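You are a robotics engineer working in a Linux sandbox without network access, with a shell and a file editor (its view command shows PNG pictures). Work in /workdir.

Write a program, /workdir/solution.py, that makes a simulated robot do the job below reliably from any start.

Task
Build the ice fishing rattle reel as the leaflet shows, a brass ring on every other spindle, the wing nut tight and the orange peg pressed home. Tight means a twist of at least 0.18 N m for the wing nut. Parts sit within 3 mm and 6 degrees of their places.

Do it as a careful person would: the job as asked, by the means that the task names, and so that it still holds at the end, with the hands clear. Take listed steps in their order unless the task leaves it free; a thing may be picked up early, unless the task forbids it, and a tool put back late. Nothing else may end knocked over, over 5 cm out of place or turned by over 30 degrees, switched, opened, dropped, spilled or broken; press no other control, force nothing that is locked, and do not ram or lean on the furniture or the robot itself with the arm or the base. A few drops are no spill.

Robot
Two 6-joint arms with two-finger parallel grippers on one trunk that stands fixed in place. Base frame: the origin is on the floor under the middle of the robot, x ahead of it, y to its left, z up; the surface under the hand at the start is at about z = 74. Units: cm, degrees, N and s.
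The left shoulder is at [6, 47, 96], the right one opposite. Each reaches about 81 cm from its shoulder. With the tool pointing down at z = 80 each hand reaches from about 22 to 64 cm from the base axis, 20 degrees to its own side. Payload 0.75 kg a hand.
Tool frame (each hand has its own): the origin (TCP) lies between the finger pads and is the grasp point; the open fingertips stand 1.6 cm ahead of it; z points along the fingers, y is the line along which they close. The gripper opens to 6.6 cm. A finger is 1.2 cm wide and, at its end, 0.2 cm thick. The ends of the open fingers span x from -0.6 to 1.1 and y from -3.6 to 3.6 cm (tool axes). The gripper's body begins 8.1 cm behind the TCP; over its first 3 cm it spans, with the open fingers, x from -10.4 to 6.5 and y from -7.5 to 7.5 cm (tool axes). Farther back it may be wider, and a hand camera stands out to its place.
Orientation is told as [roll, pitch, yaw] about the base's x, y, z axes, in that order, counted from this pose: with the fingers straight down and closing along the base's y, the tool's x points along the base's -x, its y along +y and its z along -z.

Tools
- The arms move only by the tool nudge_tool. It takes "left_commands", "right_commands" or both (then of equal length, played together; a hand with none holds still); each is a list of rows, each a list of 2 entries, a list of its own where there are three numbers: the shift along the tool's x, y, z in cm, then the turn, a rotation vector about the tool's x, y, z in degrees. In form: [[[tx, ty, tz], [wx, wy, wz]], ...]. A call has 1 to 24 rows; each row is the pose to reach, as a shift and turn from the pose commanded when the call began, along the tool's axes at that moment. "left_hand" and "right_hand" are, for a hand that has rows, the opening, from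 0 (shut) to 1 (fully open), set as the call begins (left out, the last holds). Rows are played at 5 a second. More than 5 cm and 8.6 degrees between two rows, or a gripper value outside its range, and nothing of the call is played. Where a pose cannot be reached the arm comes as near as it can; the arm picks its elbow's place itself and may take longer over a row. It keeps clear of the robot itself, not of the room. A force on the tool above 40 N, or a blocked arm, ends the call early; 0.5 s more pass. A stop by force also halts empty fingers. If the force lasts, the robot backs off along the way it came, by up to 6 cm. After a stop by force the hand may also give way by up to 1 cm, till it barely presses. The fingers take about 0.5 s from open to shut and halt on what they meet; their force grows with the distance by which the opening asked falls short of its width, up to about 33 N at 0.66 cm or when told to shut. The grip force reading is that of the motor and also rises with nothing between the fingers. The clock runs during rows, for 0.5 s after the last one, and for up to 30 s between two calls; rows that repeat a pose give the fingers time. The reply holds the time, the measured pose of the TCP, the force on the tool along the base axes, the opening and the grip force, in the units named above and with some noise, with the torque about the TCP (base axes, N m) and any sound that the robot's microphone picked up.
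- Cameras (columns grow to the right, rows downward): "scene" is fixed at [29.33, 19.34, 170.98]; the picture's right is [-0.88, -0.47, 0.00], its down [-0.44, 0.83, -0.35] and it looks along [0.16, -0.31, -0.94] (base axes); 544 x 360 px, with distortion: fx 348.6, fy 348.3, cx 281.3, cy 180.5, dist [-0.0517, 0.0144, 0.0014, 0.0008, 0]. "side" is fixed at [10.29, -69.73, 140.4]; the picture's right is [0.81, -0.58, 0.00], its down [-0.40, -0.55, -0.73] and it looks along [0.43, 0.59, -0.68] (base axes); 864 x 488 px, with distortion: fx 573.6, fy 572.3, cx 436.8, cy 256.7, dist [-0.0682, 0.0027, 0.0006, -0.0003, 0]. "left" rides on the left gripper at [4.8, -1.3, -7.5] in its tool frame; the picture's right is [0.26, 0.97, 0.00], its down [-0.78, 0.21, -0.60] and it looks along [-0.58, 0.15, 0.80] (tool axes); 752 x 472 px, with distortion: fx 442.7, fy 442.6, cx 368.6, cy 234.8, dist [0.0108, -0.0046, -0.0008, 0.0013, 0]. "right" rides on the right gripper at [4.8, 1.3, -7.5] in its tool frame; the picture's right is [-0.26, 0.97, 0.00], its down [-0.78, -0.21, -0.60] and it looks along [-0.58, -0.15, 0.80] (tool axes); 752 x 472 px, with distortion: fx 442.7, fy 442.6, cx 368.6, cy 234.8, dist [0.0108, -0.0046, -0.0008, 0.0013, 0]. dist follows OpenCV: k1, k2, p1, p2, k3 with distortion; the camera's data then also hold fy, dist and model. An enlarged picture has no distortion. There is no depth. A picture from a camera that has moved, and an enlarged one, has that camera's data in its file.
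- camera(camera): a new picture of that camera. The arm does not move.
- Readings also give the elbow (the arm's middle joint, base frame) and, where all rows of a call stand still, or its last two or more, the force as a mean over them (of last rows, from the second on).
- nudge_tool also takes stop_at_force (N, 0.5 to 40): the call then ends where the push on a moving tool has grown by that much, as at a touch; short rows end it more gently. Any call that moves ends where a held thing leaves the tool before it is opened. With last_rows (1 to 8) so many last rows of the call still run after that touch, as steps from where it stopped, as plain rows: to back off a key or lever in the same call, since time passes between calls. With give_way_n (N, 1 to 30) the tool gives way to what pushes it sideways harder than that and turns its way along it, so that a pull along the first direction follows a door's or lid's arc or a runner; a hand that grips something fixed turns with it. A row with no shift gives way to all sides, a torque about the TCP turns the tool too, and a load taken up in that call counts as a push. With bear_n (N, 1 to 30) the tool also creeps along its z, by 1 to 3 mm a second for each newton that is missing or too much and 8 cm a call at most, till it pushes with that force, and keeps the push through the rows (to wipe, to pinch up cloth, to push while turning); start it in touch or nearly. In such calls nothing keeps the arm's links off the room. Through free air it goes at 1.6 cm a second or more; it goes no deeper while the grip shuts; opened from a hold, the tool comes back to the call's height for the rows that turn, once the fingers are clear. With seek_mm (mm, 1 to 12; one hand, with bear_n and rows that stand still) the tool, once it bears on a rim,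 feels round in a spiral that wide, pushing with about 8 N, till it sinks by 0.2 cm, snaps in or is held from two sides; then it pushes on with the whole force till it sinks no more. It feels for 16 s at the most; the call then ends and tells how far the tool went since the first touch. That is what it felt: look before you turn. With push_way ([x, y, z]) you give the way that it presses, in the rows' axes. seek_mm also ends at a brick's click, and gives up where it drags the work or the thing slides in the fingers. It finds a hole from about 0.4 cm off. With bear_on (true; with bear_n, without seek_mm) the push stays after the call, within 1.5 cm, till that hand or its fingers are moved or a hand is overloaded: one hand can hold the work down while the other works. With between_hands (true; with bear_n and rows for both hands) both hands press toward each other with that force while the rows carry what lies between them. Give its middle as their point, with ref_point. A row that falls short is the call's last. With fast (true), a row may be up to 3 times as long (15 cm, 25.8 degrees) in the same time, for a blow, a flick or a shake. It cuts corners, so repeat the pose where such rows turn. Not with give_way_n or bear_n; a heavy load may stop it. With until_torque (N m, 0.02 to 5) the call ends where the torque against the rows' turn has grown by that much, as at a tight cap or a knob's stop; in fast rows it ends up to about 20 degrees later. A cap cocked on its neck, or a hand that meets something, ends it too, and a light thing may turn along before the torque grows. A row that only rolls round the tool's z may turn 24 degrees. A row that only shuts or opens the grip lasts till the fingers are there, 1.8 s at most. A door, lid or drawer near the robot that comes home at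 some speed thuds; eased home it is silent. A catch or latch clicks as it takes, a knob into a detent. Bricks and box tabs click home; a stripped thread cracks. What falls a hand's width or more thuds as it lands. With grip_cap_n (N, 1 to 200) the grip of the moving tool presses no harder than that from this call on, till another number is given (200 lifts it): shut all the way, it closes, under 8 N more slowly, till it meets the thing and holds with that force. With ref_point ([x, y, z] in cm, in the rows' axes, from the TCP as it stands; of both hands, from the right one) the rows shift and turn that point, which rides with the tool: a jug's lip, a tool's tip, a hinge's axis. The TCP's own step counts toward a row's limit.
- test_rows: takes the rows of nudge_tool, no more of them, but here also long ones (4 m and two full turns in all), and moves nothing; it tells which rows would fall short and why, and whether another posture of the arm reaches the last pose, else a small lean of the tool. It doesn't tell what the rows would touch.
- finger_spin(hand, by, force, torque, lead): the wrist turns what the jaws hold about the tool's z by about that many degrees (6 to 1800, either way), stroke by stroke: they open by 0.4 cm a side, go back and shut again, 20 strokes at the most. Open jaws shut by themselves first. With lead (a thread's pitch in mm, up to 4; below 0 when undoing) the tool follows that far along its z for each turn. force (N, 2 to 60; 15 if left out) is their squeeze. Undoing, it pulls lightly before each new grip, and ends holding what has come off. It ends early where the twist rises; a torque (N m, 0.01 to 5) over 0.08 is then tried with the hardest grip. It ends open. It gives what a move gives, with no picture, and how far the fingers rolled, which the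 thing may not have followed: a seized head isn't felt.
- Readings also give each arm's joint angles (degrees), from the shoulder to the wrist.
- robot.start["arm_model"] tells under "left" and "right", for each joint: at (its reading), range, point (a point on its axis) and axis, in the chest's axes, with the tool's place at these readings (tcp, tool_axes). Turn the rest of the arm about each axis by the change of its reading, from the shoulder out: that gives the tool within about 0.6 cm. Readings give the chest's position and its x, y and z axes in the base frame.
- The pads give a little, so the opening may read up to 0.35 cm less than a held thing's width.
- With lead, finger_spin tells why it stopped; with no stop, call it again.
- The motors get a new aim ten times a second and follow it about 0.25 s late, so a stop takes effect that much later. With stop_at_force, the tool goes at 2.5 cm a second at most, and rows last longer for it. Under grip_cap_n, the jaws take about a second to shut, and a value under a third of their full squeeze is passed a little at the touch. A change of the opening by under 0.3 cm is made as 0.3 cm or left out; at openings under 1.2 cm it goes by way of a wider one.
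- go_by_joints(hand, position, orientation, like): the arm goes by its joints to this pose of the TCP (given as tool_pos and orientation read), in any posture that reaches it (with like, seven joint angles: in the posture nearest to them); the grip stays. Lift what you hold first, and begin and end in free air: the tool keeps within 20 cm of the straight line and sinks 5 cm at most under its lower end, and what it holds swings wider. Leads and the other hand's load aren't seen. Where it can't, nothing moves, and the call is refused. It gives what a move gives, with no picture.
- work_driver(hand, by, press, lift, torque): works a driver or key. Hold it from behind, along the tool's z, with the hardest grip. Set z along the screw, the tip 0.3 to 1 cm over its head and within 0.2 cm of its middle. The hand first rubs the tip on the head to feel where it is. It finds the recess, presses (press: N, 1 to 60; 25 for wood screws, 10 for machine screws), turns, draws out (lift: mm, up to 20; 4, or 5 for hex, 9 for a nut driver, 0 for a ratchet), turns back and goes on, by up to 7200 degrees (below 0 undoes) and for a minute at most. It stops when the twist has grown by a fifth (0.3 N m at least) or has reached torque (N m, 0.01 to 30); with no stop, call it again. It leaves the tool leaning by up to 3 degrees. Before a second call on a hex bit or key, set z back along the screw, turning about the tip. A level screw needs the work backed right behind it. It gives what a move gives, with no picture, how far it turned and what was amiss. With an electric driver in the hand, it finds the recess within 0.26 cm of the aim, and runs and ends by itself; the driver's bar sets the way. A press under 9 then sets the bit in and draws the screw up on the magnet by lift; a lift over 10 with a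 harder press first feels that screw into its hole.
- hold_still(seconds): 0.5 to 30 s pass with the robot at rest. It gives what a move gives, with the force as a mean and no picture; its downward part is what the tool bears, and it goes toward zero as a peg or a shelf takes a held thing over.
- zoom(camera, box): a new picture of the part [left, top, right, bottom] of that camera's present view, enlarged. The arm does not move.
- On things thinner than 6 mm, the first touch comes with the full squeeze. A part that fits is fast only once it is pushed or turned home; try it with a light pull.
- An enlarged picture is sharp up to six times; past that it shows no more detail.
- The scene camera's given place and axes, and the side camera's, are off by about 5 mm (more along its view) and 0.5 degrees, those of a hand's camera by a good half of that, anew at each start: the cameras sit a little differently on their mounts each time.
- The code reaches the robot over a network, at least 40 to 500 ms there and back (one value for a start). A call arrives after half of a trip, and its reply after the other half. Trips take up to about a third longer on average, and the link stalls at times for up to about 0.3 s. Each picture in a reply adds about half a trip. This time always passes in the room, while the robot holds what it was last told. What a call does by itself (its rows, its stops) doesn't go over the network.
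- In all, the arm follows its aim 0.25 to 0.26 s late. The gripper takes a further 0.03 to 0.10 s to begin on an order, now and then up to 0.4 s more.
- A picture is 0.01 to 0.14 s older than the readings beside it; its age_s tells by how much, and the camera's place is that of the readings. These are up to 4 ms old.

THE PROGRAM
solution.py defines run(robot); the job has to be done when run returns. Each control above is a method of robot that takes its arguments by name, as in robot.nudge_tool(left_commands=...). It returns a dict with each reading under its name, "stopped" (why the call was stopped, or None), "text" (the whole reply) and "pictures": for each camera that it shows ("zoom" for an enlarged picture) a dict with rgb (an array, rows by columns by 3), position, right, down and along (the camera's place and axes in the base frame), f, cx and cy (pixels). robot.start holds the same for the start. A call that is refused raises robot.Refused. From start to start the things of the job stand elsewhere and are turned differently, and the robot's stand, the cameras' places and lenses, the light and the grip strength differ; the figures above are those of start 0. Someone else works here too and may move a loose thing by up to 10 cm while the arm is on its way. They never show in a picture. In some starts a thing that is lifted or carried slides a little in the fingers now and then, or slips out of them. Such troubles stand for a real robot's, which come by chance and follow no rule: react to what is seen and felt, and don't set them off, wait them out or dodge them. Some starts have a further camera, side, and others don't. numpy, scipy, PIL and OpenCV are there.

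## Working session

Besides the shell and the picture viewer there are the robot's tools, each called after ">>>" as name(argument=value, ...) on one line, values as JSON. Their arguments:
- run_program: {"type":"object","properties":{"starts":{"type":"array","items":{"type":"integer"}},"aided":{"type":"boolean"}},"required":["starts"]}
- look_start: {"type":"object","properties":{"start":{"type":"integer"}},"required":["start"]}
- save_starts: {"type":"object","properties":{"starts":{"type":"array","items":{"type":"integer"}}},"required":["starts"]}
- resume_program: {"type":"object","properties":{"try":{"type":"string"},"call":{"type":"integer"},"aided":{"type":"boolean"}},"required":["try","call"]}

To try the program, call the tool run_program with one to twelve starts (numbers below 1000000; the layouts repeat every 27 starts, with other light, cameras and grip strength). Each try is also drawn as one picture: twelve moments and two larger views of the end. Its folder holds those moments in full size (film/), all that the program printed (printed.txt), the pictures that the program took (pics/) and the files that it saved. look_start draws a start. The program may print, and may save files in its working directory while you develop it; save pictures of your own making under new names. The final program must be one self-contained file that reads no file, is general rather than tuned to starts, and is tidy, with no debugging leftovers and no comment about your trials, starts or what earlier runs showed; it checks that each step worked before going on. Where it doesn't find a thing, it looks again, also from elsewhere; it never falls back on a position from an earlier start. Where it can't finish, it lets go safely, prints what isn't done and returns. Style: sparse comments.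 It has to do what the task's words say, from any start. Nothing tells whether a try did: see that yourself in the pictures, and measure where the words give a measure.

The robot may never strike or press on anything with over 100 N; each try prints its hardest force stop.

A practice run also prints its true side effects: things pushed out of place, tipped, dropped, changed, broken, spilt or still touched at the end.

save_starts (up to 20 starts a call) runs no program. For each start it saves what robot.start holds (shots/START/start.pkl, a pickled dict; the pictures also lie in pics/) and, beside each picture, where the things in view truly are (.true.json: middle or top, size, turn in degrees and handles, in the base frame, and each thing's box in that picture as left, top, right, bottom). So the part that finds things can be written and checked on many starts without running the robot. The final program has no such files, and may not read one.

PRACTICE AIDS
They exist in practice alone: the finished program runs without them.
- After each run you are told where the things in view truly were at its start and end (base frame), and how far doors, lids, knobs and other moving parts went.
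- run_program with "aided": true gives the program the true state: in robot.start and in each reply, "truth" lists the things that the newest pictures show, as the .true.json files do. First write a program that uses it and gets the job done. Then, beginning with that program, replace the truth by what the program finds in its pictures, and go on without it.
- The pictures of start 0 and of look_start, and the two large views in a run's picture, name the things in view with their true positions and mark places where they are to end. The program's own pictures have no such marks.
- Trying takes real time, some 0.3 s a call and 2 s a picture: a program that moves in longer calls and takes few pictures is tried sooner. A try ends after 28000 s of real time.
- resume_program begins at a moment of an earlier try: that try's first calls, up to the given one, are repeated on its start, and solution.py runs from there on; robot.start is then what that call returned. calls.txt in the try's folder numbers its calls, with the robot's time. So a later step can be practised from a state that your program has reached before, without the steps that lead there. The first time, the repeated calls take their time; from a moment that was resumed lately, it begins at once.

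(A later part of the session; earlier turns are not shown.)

>>> resume_program(try="019_start0", call=254)

```text
start 0: the program ran to its end; ended at 708 s after 86 calls; force stops 1, the hardest at 40 N; side effects: none; picture: runs/035_start0/film.png
truly, at the start (base frame, cm): reel arm middle [47.4, -9.6, 80.5], turned -82.0 degrees; nylon spacer middle [42.9, 7.4, 74.6], turned 10.0 degrees; reel disc middle [46.1, 21.3, 75.2], turned -91.0 degrees; reel disc middle [61.9, 16.7, 75.2], turned 3.0 degrees; hub sleeve middle [33.1, 9.2, 75.6], turned -179.0 degrees; cage spindle middle [55.8, -26.4, 78.5], turned -95.0 degrees; cage spindle middle [60.2, -26.8, 78.5], turned -95.0 degrees; cage spindle middle [55.5, -30.4, 78.5], turned -95.0 degrees; cage spindle middle [59.8, -30.8, 78.5], turned -95.0 degrees; cage spindle middle [55.1, -34.4, 78.5], turned -95.0 degrees; cage spindle middle [59.5, -34.8, 78.5], turned -95.0 degrees; rattle ring middle [59.5, -18.3, 74.6], turned 106.0 degrees; rattle ring middle [65.8, -13.3, 74.6], turned -169.0 degrees; rattle ring middle [64.9, -23.7, 74.6], turned 8.0 degrees; drag washer middle [36.2, -14.8, 76.2], turned -91.0 degrees; steel collar middle [36.2, -19.3, 76.2], turned -91.0 degrees
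truly, at the end (base frame, cm): reel arm middle [46.9, -11.2, 80.5], turned -91.0 degrees; reel disc middle [46.9, -5.4, 78.4], turned -38.0 degrees; reel disc middle [47.0, -5.4, 84.0], turned 23.0 degrees; cage spindle middle [50.5, -8.1, 80.5], turned -27.0 degrees; cage spindle middle [51.0, -3.7, 80.5], turned -85.0 degrees; cage spindle middle [47.6, -1.0, 80.5], turned -23.0 degrees; cage spindle middle [43.5, -2.7, 80.5], turned -81.0 degrees; cage spindle middle [42.9, -7.1, 80.5], turned -49.0 degrees; cage spindle middle [46.4, -9.8, 80.5], turned -68.0 degrees; rattle ring middle [50.3, -8.1, 78.8], turned -157.0 degrees; rattle ring middle [43.0, -7.1, 78.8], turned -8.0 degrees; drag washer middle [46.9, -5.4, 85.4], turned -111.0 degrees; steel collar middle [46.9, -5.4, 85.8], turned -122.0 degrees; wing nut middle [47.0, -5.3, 87.1], turned -15.0 degrees; line guide peg middle [33.9, -40.5, 74.8], turned 137.0 degrees; parts board middle [36.2, -19.8, 75.4], turned -91.0 degrees
1 ax [-0.03 -0.18 13.15] Fz 17.0 Mz 0.03 
2 turn q6 98.8 lag 0.7 w 1.51 ax [ 0.1   0.15 13.08] Fz 18.0 Mz 0.01 
  nut [-0.01 -0.   12.65] [ 0.11 -0.29] wings 88 base [46.25 -6.56 74.  ] -89.7
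     land [-0.15 -0.07 -0.87]
     land [0.13 0.16 0.58]
     land [ 0.03 -0.08 -0.19]
3 press q6 -78.7 lag -0.1 w 1.6 ax [ 0.09  0.02 12.78] Fz 15.1 Mz 0.0 
3 turn q6 99.4 lag 0.5 w 1.6 ax [-0.01  0.12 12.71] Fz 12.5 Mz 0.02 
     land [ 0.09 -0.09  0.63]
     land [0.03 0.01 0.11]
4 press q6 -80.8 lag 0.1 w 1.54 ax [ 0.07 -0.03 12.89] Fz 16.6 Mz 0.01 
4 turn q6 99.6 lag 0.5 w 1.54 ax [ 0.05  0.14 12.82] Fz 16.5 Mz 0.03 
     land [0.04 0.16 0.09]
5 press q6 -80.2 lag -0.1 w 1.54 ax [-0.13 -0.17 12.9 ] Fz 16.7 Mz 0.02 
5 turn q6 99.2 lag 0.5 w 1.54 ax [ 0.2   0.26 12.8 ] Fz 16.3 Mz 0.05 
  nut [ 0.01 -0.02 12.49] [ 0.65 -0.17] wings 88 base [46.24 -6.49 74.  ] -89.8
     land [-0.11 -0.22  0.11]
6 press q6 -79.5 lag 0.1 w 1.6 ax [ 0.2   0.02 12.58] Fz 13.2 Mz 0.02 
6 turn q6 99.6 lag 0.5 w 1.6 ax [ 0.    0.03 12.5 ] Fz 13.5 Mz 0.04 
     land [ 0.02  0.13 -0.12]
7 press q6 -80.1 lag -0.1 w 1.62 ax [-0.11 -0.18 12.39] Fz 15.6 Mz -0.03 
7 turn q6 99.2 lag 0.5 w 1.62 ax [ 0.17  0.23 12.33] Fz 16.5 Mz 0.05 
     land [0.01 0.02 0.18]
8 press q6 -81.1 lag -0.1 w 1.51 ax [-0.01 -0.12 12.83] Fz 16.2 Mz 0.01 
8 turn q6 99.6 lag 0.3 w 1.51 ax [-0.    0.07 12.74] Fz 17.3 Mz 0.07 
  nut [-0.01  0.02 12.33] [0.48 0.15] wings 88 base [46.13 -6.41 74.  ] -89.9
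     land [-0.04  0.16 -0.35]
     land [ 0.05 -0.14  0.25]
9 press q6 -77.9 lag 0.1 w 1.57 ax [ 0.19  0.07 12.55] Fz 14.9 Mz 0.0 
9 turn q6 99.8 lag 0.3 w 1.57 ax [-0.02  0.09 12.5 ] Fz 15.1 Mz 0.02 
     land [-0.12 -0.15 -0.26]
10 press q6 -80.2 lag -0.1 w 1.65 ax [ 0.08 -0.01 12.16] Fz 12.2 Mz 0.0 
10 turn q6 99.6 lag 0.4 w 1.65 ax [ 0.05  0.15 12.09] Fz 14.8 Mz 0.03 
     land [-0.    0.11 -0.39]
     land [0.03 0.03 0.04]
11 press q6 -80.1 lag -0.3 w 1.57 ax [ 0.03 -0.04 12.41] Fz 16.3 Mz -0.02 
11 turn q6 79.3 lag 99.0 w 1.57 ax [ 0.03  0.16 12.27] Fz 4.8 Mz -0.13 stopped in row 15 (right hand): the torque grew by the amoun
  nut [-0.01  0.02 12.15] [0.3  0.59] wings -75 base [46.1 -6.4 74. ] -89.0
CK g 331
     land [ 0.06 -0.1   0.63]
     land [ 0.02 -0.04 -0.1 ]
press q6 -116.0 lag 0.1 w 1.65 ax [ 0.1   0.04 12.01] Fz 37.6 Mz 0.03 
q6 -115.9 lag -0.0 1.65 -0.06
  [65] seen disc share 0.74 odd 24.6 [0.79 0.96 0.01] [-0.02  0.06  2.32]
  nut [-0.02  0.02 12.16] [-0.13  0.14] wings -90 base [46.51 -5.23 74.  ] -89.0
```

```bash
cd /workdir && ls && wc -l src/*.py dev.py exp*.py && cat mk.sh
```

```text
__pycache__
a1.py
a2.py
dev.py
exp.py
exp_1to9.py
exp_id.py
exp_nut.py
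lay.py
lib.py
m1.py
m2.py
m3.py
m4.py
m5.py
m6.py
m7.py
mfit.py
mk.sh
mont.py
pics
plot.py
redo.py
runs
s1.py
shots
showlog.py
showmoves.py
solution.py
src
start0
t0.py
t1.py
t2.py
v
  116 src/10_geom.py
  152 src/20_models.py
   55 src/25_parts.py
  121 src/30_vision.py
  135 src/35_filter.py
  193 src/40_arm.py
   70 src/50_bench.py
  104 src/60_plan.py
  108 src/70_moves.py
   93 src/kin0.py
  105 src/vis0.py
  100 dev.py
   65 exp.py
   49 exp_1to9.py
   28 exp_id.py
   81 exp_nut.py
 1575 total
#!/bin/bash
cd /workdir; cat src/[0-9]*.py dev.py ${1:-exp.py} > solution.py; python -m py_compile solution.py && echo ok
```

```bash
cd /workdir && cat src/10_geom.py src/20_models.py src/25_parts.py
```

```text
"""Builds the rattle reel with both arms, guided by fitting the parts' shapes to the cameras' pictures.

Lengths are in cm and angles in radians; a pose is a 4 x 4 matrix.
"""
import collections
import functools
import itertools

import cv2
import numpy as np
from scipy.spatial import ConvexHull

DEG = np.pi / 180
UP = np.array([0., 0., 1.])
TABLE = 74.0


class Trouble(Exception):
    """A step did not work out."""


# ---------------------------------------------------------------- geometry

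def expm(v):
    return cv2.Rodrigues(np.asarray(v, float))[0]


def logm(R):
    v = np.array([R[2, 1] - R[1, 2], R[0, 2] - R[2, 0], R[1, 0] - R[0, 1]]) / 2
    s = np.linalg.norm(v)
    angle = np.arctan2(s, (np.trace(R) - 1) / 2)
    return v * angle / max(s, 1e-12) if angle < 3 else cv2.Rodrigues(np.array(R))[0].ravel()


def ry(a):
    c, s = np.cos(a), np.sin(a)
    return np.array([[c, 0, s], [0, 1, 0], [-s, 0, c]])


def rz(a):
    c, s = np.cos(a), np.sin(a)
    return np.array([[c, -s, 0], [s, c, 0], [0, 0, 1]])


def pose(p=(0, 0, 0), R=None):
    T = np.eye(4)
    T[:3, 3] = p
    if R is not None:
        T[:3, :3] = R
    return T


def inv(T):
    return pose(-T[:3, :3].T @ T[:3, 3], T[:3, :3].T)


def apply(T, P):
    return np.asarray(P, float) @ T[:3, :3].T + T[:3, 3]


def bump(T, x):
    return T @ pose(x[:3], expm(x[3:6]))


def offset(A, B):
    """The x for which bump(A, x) is B."""
    D = inv(A) @ B
    return np.r_[D[:3, 3], logm(D[:3, :3])]


def shifted(T, d):
    return pose(T[:3, 3] + d, T[:3, :3])


def unit(v):
    return v / (np.linalg.norm(v, axis=-1, keepdims=True) + 1e-12)


def turn_onto(a, b):
    w = np.cross(unit(a), unit(b))
    return expm(unit(w) * np.arctan2(np.linalg.norm(w), unit(a) @ unit(b)))


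def wrap(a, period=2 * np.pi):
    return (a + period / 2) % period - period / 2


def bearing(v):
    return np.arctan2(v[1], v[0])


def heading(a):
    return np.array([np.cos(a), np.sin(a), 0.])


def lean(T):
    return np.arccos(np.clip(T[2, 2], -1, 1))


def yaw_of(T):
    return bearing((turn_onto(T[:3, 2], UP) @ T[:3, :3])[:, 0])


def upright(x, y, z, yaw=0.):
    return pose((x, y, z), rz(yaw))


def spaced(a, b, step):
    return np.linspace(a, b, int(np.ceil(np.linalg.norm(np.subtract(b, a)) / step)) + 1)


def facing(azimuth, tilt):
    """Tool axes: fingers down, then tipped forward by tilt toward the azimuth."""
    return rz(azimuth) @ ry(np.pi - tilt)


# ---------------------------------------------------------------- shapes

class Lathe:
    """A turned solid about z: outer and inner profile as (radius, height), and six holes on a circle."""

    def __init__(self, outer, inner=None, holes=None):
        self.outer = np.array(outer, float)
        self.inner = None if inner is None else np.array(inner, float)
        self.holes = None if holes is None else np.array(holes, float)
        self.radius, self.low, self.high = self.outer[:, 0].max(), self.outer[0, 1], self.outer[-1, 1]
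        circles = [(0, 0, r, z) for r, z in list(outer) + list(inner or [])]
        circles += [(x, y, r, z) for x, y, _ in HOLES for r, z in holes or []]
        P, D = [], []
        for x, y, r, z in circles:
            a = np.linspace(0, 2 * np.pi, int(18 + 26 * r), endpoint=False)
            P.append(np.c_[x + r * np.cos(a), y + r * np.sin(a), z + 0 * a])
            D.append(np.c_[-np.sin(a), np.cos(a), 0 * a])
        self.creases = np.vstack(P), np.vstack(D)
        profile = np.vstack([spaced(a, b, .6)[1:] for a, b in zip(self.outer[:-1], self.outer[1:])] + [outer[0]])
        self.skin = np.array([r * heading(a) + z * UP for r, z in profile for a in spaced(0, 2 * np.pi, .55 / r)[1:]])

    def inside(self, P, e=.012):
        z, r = P[..., 2], np.hypot(P[..., 0], P[..., 1])
        rs, zs = self.outer.T
        m = (z > self.low + e) & (z < self.high - e)
        m &= r < np.minimum(np.interp(z + e, zs, rs), np.interp(z - e, zs, rs)) - e
        if self.inner is not None:
            m &= r > np.interp(z, self.inner[:, 1], self.inner[:, 0]) + e
        if self.holes is not None:
            a = wrap(np.arctan2(P[..., 1], P[..., 0]), np.pi / 3)
            m &= np.hypot(r * np.cos(a) - CAGE, r * np.sin(a)) > np.interp(z, self.holes[:, 1], self.holes[:, 0]) + e
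        return m

    def hides(self, P, eye):
        d = eye - P + 1e-9
        a, b = (d[:, :2] ** 2).sum(1), (P[:, :2] * d[:, :2]).sum(1)
        root = np.sqrt(np.maximum(b * b - a * ((P[:, :2] ** 2).sum(1) - self.radius ** 2), 0))
        u, v = (self.low - P[:, 2]) / d[:, 2], (self.high - P[:, 2]) / d[:, 2]
        t0 = np.maximum(np.maximum((-b - root) / a, np.minimum(u, v)), 0)
        t1 = np.minimum(np.minimum((-b + root) / a, np.maximum(u, v)), 1)
        hit = t1 > t0
        if hit.any():
            t = t0[hit, None] + (t1 - t0)[hit, None] * RAY_STEPS
            hit[hit] = self.inside(P[hit, None] + d[hit, None] * t[..., None]).any(1)
        return hit

    def edges(self, eye):
        P, D = [self.creases[0]], [self.creases[1]]
        for (r0, z0), (r1, z1) in zip(self.outer[:-1], self.outer[1:]):
            c = (r0 + (r1 - r0) * (eye[2] - z0) / (z1 - z0)) / (np.hypot(eye[0], eye[1]) + 1e-9)
            if z1 - z0 < .19 or abs(c) >= 1:
                continue
            t = np.linspace(.1, .9, int(2 + 6 * (z1 - z0)))[:, None]
            for side in (1, -1):
                h = heading(bearing(eye) + side * np.arccos(c))
                a, b = r0 * h + z0 * UP, r1 * h + z1 * UP
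                P.append(a + t * (b - a))
                D.append(0 * t + unit(b - a))
        return np.vstack(P), np.vstack(D)


class Block:
    """The convex hull of some corners."""

    def __init__(self, corners, density=3., slack=.012):
        self.corners, self.slack = np.array(corners, float), slack
        hull = ConvexHull(self.corners)
        self.planes = np.unique(hull.equations.round(6), axis=0)
        P, D, N = [], [], []
        for i, (face, others) in enumerate(zip(hull.simplices, hull.neighbors)):
            for k, j in enumerate(others):
                normals = hull.equations[[i, j], :3]
                if j > i and normals[0] @ normals[1] < .9995:
                    a, b = self.corners[np.delete(face, k)]
                    n = int(np.ceil(np.linalg.norm(b - a) * density))
                    P += [a + (b - a) * (m + .5) / n for m in range(n)]
                    D += [unit(b - a)] * n
                    N += [normals] * n
        self.points, self.ways, self.normals = np.array(P), np.array(D), np.array(N)
        self.sharp = (self.normals[:, 0] * self.normals[:, 1]).sum(1) < .8
        low, high = self.corners.min(0), self.corners.max(0)
        top = np.array(list(itertools.product(spaced(low[0], high[0], .8), spaced(low[1], high[1], .8), high[2:])))
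        self.skin = np.vstack([self.points[::max(1, int(density / 1.5))], top[self.distance(top) < .01]])

    def distance(self, P):
        return (P @ self.planes[:, :3].T + self.planes[:, 3]).max(-1)

    def hides(self, P, eye):
        depth = P @ self.planes[:, :3].T + self.planes[:, 3] + self.slack
        rate = (eye - P) @ self.planes[:, :3].T + 1e-12
        t = -depth / rate
        return np.where(rate < 0, t, 0).max(1).clip(0) < np.where(rate > 0, t, 1).min(1).clip(max=1)

    def edges(self, eye):
        front = np.einsum('ijk,ik->ij', self.normals, eye - self.points) > 0
        use = (front[:, 0] != front[:, 1]) | (self.sharp & front[:, 0])
        return self.points[use], self.ways[use]


class Pit:
    """The mouth of a blind hole: it shows an edge and hides nothing."""
    skin = np.zeros((0, 3))

    def __init__(self, circles):
        self.creases = Lathe(circles).creases

    def hides(self, P, eye):
        return np.zeros(len(P), bool)

    def edges(self, eye):
        return self.creases


class Group:
    """Several shapes, each at its pose."""

    def __init__(self, *members):
        self.members = [m if isinstance(m, tuple) else (m, np.eye(4)) for m in members]

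    def skin(self):
        return np.vstack([apply(T, shape.skin) for shape, T in self.members])

    def hides(self, P, eye):
        hidden = np.zeros(len(P), bool)
        for shape, T in self.members:
            back = inv(T)
            hidden |= shape.hides(apply(back, P), apply(back, eye))
        return hidden

    def edges(self, eye):
        found = [(shape.edges(apply(inv(T), eye)), T) for shape, T in self.members]
        return np.vstack([apply(T, e[0]) for e, T in found]), np.vstack([e[1] @ T[:3, :3].T for e, T in found])


def box(xs, ys, zs):
    return Block(list(itertools.product(xs, ys, zs)))


def bore(r, h, c, way=1):
    return [(r + way * c, 0), (r, c), (r, h - c), (r + way * c, h)]


def tube(outer, inner, h, c_outer, c_inner):
    return Lathe(bore(outer, h, c_outer, -1), bore(inner, h, c_inner))


RAY_STEPS = np.r_[np.geomspace(.005, .1, 7), np.linspace(.16, .98, 13)]
CAGE = 4.4
HOLES = [CAGE * heading(k * np.pi / 3) for k in range(6)]


def section(xs, ys, z):
    return list(itertools.product(xs, ys, [z]))


FULL_OPENING = 6.6
FINGERTIP = np.array([.27, 0, 1.6])
FINGER = Block(section((-.23, .77), (0, .2), 1.6) + section((-1.92, 1.76), (.48, 2.3), -3.3), 5)
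KNUCKLE = Block(section((-1.92, 1.76), (.48, 2.3), -3.3) + section((-2.7, 2.9), (.6, 2.7), -4.6)
                + section((-2.7, 2.9), (.7, 2.7), -5.8) + section((-2, 2), (.8, 2.7), -7.3))
HOUSING = [box((-2, 2.1), (-7.5, 7.5), (-9.8, -7.2)), box((2, 6.5), (-2.4, 2.4), (-9.4, -7)),
           box((-4.2, 3.2), (-4, 4), (-23, -8.3)),
           Block([(x, y, z) for y in (-2.7, 2.7)
                  for x, z in ((-10.3, -9.1), (-11.5, -11.6), (-7.5, -13.7), (-4, -11), (-4, -13.3))])]


def jaws(width, shapes=(FINGER, KNUCKLE)):
    return [(shape, pose((0, s * width / 2, 0), np.diag([1, s, 1]))) for s in (1, -1) for shape in shapes]


def at_height(z):
    return pose((0, 0, z))


TAIL = 14.8
BOARD = Block([x * heading(0) + r * heading(a) + z * UP for x, r, n in ((0, 5.5, 48), (15, 2.2, 18))
               for a in np.arange(n) * 2 * np.pi / n for z in (.22, 2)], 2.5, slack=.15)
AXLE = Lathe([(.39, 2), (.39, 11.25), (.4, 12.85), (.3, 13)])
SOCKET = Pit([(.415, 1.88), (.535, 2)])
BASE = Group(BOARD, AXLE, (SOCKET, pose((TAIL, 0, 0))))
SPACER = tube(1.1, .44, 1.2, .05, .1)
DISC = Lathe([(6, 0), (6, 1), (1.5, 1.001), (1.5, 2.35), (1.45, 2.4)], bore(.44, 2.4, .1), bore(.44, 1, .12))
SLEEVE = tube(1.3, .44, 3.15, .05, .1)
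SPINDLE = Lathe([(.25, 0), (.4, .15), (.4, .899), (.6, .9), (.7, 1), (.7, 5.4), (.6, 5.5), (.4, 5.501), (.4, 6.25),
                 (.25, 6.4)])
RING = tube(1.15, .82, 1.2, .05, .08)
WASHER = tube(1.4, .44, .4, .04, .06)
COLLAR = tube(1.1, .44, .5, .04, .08)
WING = [(.84, .16), (1.2, .2), (1.91, 1.12), (1.96, 1.7), (1.61, 1.98), (1.11, 1.75), (.65, 1)]
NUT = Group(Lathe([(.9, 0), (.765, 1.02)], [(.435, 0), (.435, 1.02)]),
            *[Block([(s * x, y, z) for x, z in WING for y in (-.16, .16)], 6) for s in (1, -1)])
PEG = Lathe([(.27, 0), (.4, .16), (.4, 1.399), (.8, 1.4), (.8, 3.6), (.4, 4), (.4, 4.4), (.8, 4.8), (.8, 5.1),
             (.63, 5.25)])
RACK = box((-6, 6), (-4, 4), (0, 2.2))
TRAY = Group(box((-1.85, 8.15), (-2.2, 2.2), (0, 1.2)), box((-1.65, 6.15), (-.67, .67), (1.2, 2)),
             box((8.15, 12.15), (-2.2, 2.2), (0, 2.8)))

# grip: how high above the part's foot the fingertips take it; period: the turn after which it looks the same
Kind = collections.namedtuple('Kind', 'name shape width grip period', defaults=(0, 0, 0))
KINDS = {k.name: k for k in (
    Kind('reel arm', BASE, .8, 6.5, 2 * np.pi), Kind('spacer', SPACER, 2.2, .1), Kind('disc', DISC, 3, 1.15, np.pi / 3),
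    Kind('sleeve', SLEEVE, 2.6, 1.2), Kind('spindle', SPINDLE, 1.4, 3.5), Kind('ring', RING, 2.3, .1),
    Kind('washer', WASHER, 2.8, -.55), Kind('collar', COLLAR, 2.2, -.55), Kind('wing nut', NUT, 3.9, .15, np.pi),
    Kind('peg', PEG, 1.6, 2.8), Kind('rack', RACK, period=np.pi), Kind('tray', TRAY, period=2 * np.pi))}
```

```bash
cd /workdir && cat src/30_vision.py src/35_filter.py
```

```text
# ---------------------------------------------------------------- pictures

class Picture:
    def __init__(self, data):
        self.rgb = np.ascontiguousarray(data['rgb'])
        self.size = np.array(self.rgb.shape[1::-1])
        self.f = np.array([data['f'], data.get('fy', data['f'])])
        self.centre = np.array([data['cx'], data['cy']])
        self.dist = data.get('dist')
        u, _, v = np.linalg.svd(np.array([data['right'], data['down'], data['along']]).T)
        self.T = pose(data['position'], u @ v)
        self.tone = cv2.GaussianBlur(20 * np.sqrt(self.rgb.astype('f4') + 8), (0, 0), .7)

    def pixel(self, P):
        """Pixels of points given in the camera's frame."""
        u = P[..., :2] / np.maximum(P[..., 2:], .1)
        if self.dist is not None:
            k, x, y = self.dist, u[..., 0], u[..., 1]
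            r = np.minimum(x * x + y * y, 2)
            g = 1 + r * (k[0] + r * (k[1] + r * k[4]))
            u = np.stack([x * g + 2 * k[2] * x * y + k[3] * (r + 2 * x * x),
                          y * g + k[2] * (r + 2 * y * y) + 2 * k[3] * x * y], -1)
        return u * self.f + self.centre

    def shows(self, uv, margin=0):
        return ((uv >= margin) & (uv <= self.size - 1 - margin)).all(-1)

    def outline(self, shape, T, cover):
        """The edge points of a shape at T that are in sight, and their directions."""
        eye = inv(T)[:3, 3]
        P, D = shape.edges(eye)
        C = apply(T, P)
        use = self.shows(self.pixel(C), 4) & (C[:, 2] > 1)
        use[use] = ~shape.hides(P[use], eye)
        use[use] = ~cover.hides(C[use], np.zeros(3))
        return P[use], D[use]

    def trace(self, T, P, D):
        uv = self.pixel(apply(T, P))
        along = unit(self.pixel(apply(T, P + .01 * D)) - uv)
        return uv, np.c_[-along[:, 1], along[:, 0]]

    def crossings(self, uv, across, reach):
        """Offset and strength of the picture's edges along each point's normal."""
        steps = np.arange(-reach - 2, reach + 3)
        line = uv[:, None] + across[:, None] * steps[:, None]
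        along = np.c_[across[:, 1], -across[:, 0]][:, None]
        profile = sum(sample(self.tone, line + k * along) for k in (-3, -1.5, 0, 1.5, 3)) / 5
        slope = np.linalg.norm(profile[:, 2:] - profile[:, :-2], axis=2) / 3.5
        a, b, c = slope[:, :-2], slope[:, 1:-1], slope[:, 2:]
        peak = (b > a) & (b >= c)
        return steps[2:-2] + np.where(peak, .5 * (a - c) / np.minimum(a - 2 * b + c, -1e-6), 0), b * peak

    def floor(self):
        """The edge strength that grain alone gives."""
        grain = self.tone[2::4, 2:] - self.tone[2::4, :-2]
        return .35 + .45 * np.percentile(np.linalg.norm(grain, axis=2), 35)

    def search(self, shape, guesses, cover, reach):
        """Slides the outline of each guess over the picture; gives (guess, pose), the best on its edges first."""
        step = int(np.clip(self.f[0] / guesses[0][2, 3] / 22, 1, 5))
        small = cv2.GaussianBlur(cv2.resize(self.tone, None, fx=1 / step, fy=1 / step,
                                            interpolation=cv2.INTER_AREA), (0, 0), .8)
        gx, gy = cv2.Sobel(small, -1, 1, 0) / 8, cv2.Sobel(small, -1, 0, 1) / 8
        slopes = [np.linalg.norm(gx * np.cos(a) + gy * np.sin(a), axis=2) for a in np.arange(8) * np.pi / 8]
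        slopes = [np.sqrt(np.minimum(s, 12)) for s in slopes]
        r = int(reach / step) + 1
        maps = [np.pad(slopes[k] - .6 * slopes[(k + 4) % 8], r + 2) for k in range(8)]
        found = []
        for n, T in enumerate(guesses):
            P, D = self.outline(shape, T, cover)
            if len(P) < 12:
                continue
            uv, across = self.trace(T, P[::1 + len(P) // 300], D[::1 + len(P) // 300])
            ways = np.round(np.arctan2(across[:, 1], across[:, 0]) / np.pi * 8).astype(int) % 8
            spots = np.round((uv + .5) / step + 1.5).astype(int)
            score = sum(maps[k][v:v + 2 * r + 1, u:u + 2 * r + 1] for (u, v), k in zip(spots, ways)) / len(uv)
            for _ in range(2):
                v, u = np.unravel_index(score.argmax(), score.shape)
                ray = apply(T, P.mean(0))
                goal = ray / ray[2] + np.r_[np.array([u - r, v - r]) * step / self.f, 0]
                found.append((score[v, u], n, pose(R=turn_onto(ray, goal)) @ T))
                score[max(v - 4, 0):v + 5, max(u - 4, 0):u + 5] = -9
        return [f[1:] for f in sorted(found, key=lambda f: -f[0])]

    def fit(self, shape, T, expected, spread, cover):
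        """Draws the outline onto the picture's edges, starting at T, under a prior of covariance spread.

        Gives the pose, the information that the edges hold about it, and the share of the outline that was met.
        """
        prior, floor = np.linalg.inv(spread), self.floor()
        coarse = np.clip(self.f[0] / T[2, 3] * .09, 3, 12)
        for n, gate in enumerate(np.r_[np.geomspace(coarse, 1.1, 7), 1, 1]):
            if n in (0, 2, 5):
                P, D = self.outline(shape, T, cover)
                if len(P) < 12:
                    return T, np.zeros((6, 6)), 0.
            uv, across = self.trace(T, P, D)
            C = apply(T, P)
            g = across * self.f / C[:, 2:]
            g = np.c_[g, -(g * C[:, :2]).sum(1) / C[:, 2]] @ T[:3, :3]
            J = np.c_[g, np.cross(P, g)]
            where, strength = self.crossings(uv, across, int(2 * gate + 2))
            worth = np.sqrt(np.clip(strength - floor, 0, 10) / 10)
            rows, x, pull = np.arange(len(P)), np.zeros(6), offset(T, expected)
            for _ in range(4):
                weights = worth * np.exp(-.5 * ((where - (J @ x)[:, None]) / gate) ** 2)
                best = weights.argmax(1)
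                w = weights[rows, best] * min(.7, 20 / len(P))
                info = J.T @ (J * w[:, None])
                x = np.linalg.solve(info + prior, J.T @ (w * where[rows, best]) + prior @ pull)
            T = bump(T, x)
        met = (np.abs(where - (J @ x)[:, None]) < 1.2) & (strength > 1.5 * floor)
        return T, info, met.any(1).sum() / (len(P) + 8)


def sample(image, uv):
    uv = uv.astype('f4')
    return cv2.remap(image, uv[..., 0], uv[..., 1], cv2.INTER_LINEAR, borderMode=cv2.BORDER_REPLICATE)


# ---------------------------------------------------------------- where things are

def spread(across, up, tilt, turn):
    return np.array([across, across, up, tilt * DEG, tilt * DEG, turn * DEG])


class Filter:
    """A Kalman filter over the errors of all frames: arms, cameras and things."""
    NOISE = np.diag(spread(.012, .012, .05, .05) ** 2)

    def __init__(self):
        self.x, self.P = np.zeros(0), np.zeros((0, 0))

    def add(self, count):
        self.x, self.P = np.pad(self.x, (0, count)), np.pad(self.P, (0, count))
        return np.arange(len(self.x) - count, len(self.x))

    def forget(self, slots):
        self.x[slots] = self.P[slots] = self.P[:, slots] = 0

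    def loosen(self, slots, by):
        self.P[slots, slots] += np.square(by)

    def predict(self, camera, thing):
        """The thing's pose from the camera, its Jacobian and its covariance."""
        T = inv(camera.at()) @ thing.at()
        H = np.zeros((6, len(self.x)))
        for i in set(camera.chain()) ^ set(thing.chain()):
            self.x[i] += 1e-5
            H[:, i] = offset(T, inv(camera.at()) @ thing.at()) / 1e-5
            self.x[i] -= 1e-5
        return T, H, H @ self.P @ H.T + self.NOISE

    def update(self, camera, thing, seen, info):
        before = self.x.copy()
        for _ in range(2):
            T, H, S = self.predict(camera, thing)
            gain = self.P @ H.T @ np.linalg.inv(S)
            self.x = before + gain @ (offset(T, seen) + H @ (self.x - before))
        self.P = self.P - gain @ (S - np.linalg.inv(np.linalg.inv(S) + info)) @ gain.T


class Frame:
    """A pose on a parent frame, with an error in the filter."""

    def __init__(self, belief, parent, T, doubt):
        self.belief, self.slots = belief, belief.add(6)
        self.put(parent, T, doubt)

    def put(self, parent, T, doubt, lie=np.eye(4)):
        self.parent, self.base, self.lie = parent, T, lie
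        self.belief.forget(self.slots)
        self.loosen(doubt)

    def loosen(self, doubt):
        self.belief.loosen(self.slots, doubt)

    def local(self):
        x = self.belief.x[self.slots]
        return self.base @ pose(x[:3], expm([x[3], x[4], 0]) @ rz(x[5])) @ self.lie

    def at(self):
        return self.local() if self.parent is None else self.parent.at() @ self.local()

    def chain(self):
        return list(self.slots) + ([] if self.parent is None else self.parent.chain())


class Seat:
    """A place on a thing."""

    def __init__(self, parent, T):
        self.parent, self.T = parent, T

    def local(self):
        return self.T

    def at(self):
        return self.parent.at() @ self.T

    def place(self):
        return self.at()[:3, 3]


class Thing(Frame):
    def __init__(self, belief, kind, parent, T, doubt):
        super().__init__(belief, parent, T, doubt)
        self.kind, self.name, self.shape, self.period = kind, kind.name, kind.shape, kind.period

    def place(self):
        return self.at()[:3, 3]

    def hosts(self):
        """The thing itself and all that it sits on."""
        return [self] + (self.parent.hosts() if isinstance(self.parent, Thing) else [])


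def sight(picture, camera, thing, cover, least=.5):
    """Looks for the thing where the filter allows it to be; if it is there, the filter takes it in."""
    belief, shape, before = thing.belief, thing.shape, thing.belief.x
    T, H, S = belief.predict(camera, thing)
    middle = apply(T, shape.skin.mean(0))
    if middle[2] < 1:
        return False
    view = turn_onto(middle, UP) @ T[:3, :3]
    *across, deep = np.sqrt(np.diag(view @ S[:3, :3] @ view.T))
    size, distance = np.ptp(shape.skin, axis=0).max() / 2, np.linalg.norm(middle)
    turn_doubt = min(2.5 * np.sqrt(S[5, 5]), thing.period / 2)
    turns = spaced(-turn_doubt, turn_doubt, .4 / size) if turn_doubt * size > .2 else [0.]
    scale_doubt = 2 * deep / distance
    scales = spaced(1 - scale_doubt, 1 + scale_doubt, .2 / size) if scale_doubt * size > .15 else [1.]
    guesses = []
    for a in turns:
        belief.x = before + a * belief.P @ H[5] / S[5, 5]
        G = inv(camera.at()) @ thing.at()
        guesses += [(belief.x, a * a / S[5, 5], shifted(G, (k - 1) * middle)) for k in scales]
    reach = (3.5 * max(across) + .15) * picture.f[0] / distance
    best = (least, None)
    for k, start in picture.search(shape, [guess[2] for guess in guesses], cover, reach)[:4]:
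        belief.x, odd, _ = guesses[k]
        T, _, S = belief.predict(camera, thing)
        seen, info, share = picture.fit(shape, start, T, S, cover)
        miss = offset(T, seen)
        odd += miss @ np.linalg.solve(S, miss)
        TRACE('cand', thing, picture, seen, cover, share, odd)
        if share - .005 * odd > best[0]:
            best = (share - .005 * odd, (belief.x, seen, info, share, odd, miss))
    if best[1] is None:
        belief.x = before
        TRACE('miss', thing, picture, inv(camera.at()) @ thing.at(), cover, 0, 0)
        return False
    belief.x, seen, info = best[1][:3]
    TRACE('seen', thing, picture, seen, cover, *best[1][3:], camera=camera, info=info)
    belief.update(camera, thing, seen, info)
    return True
```

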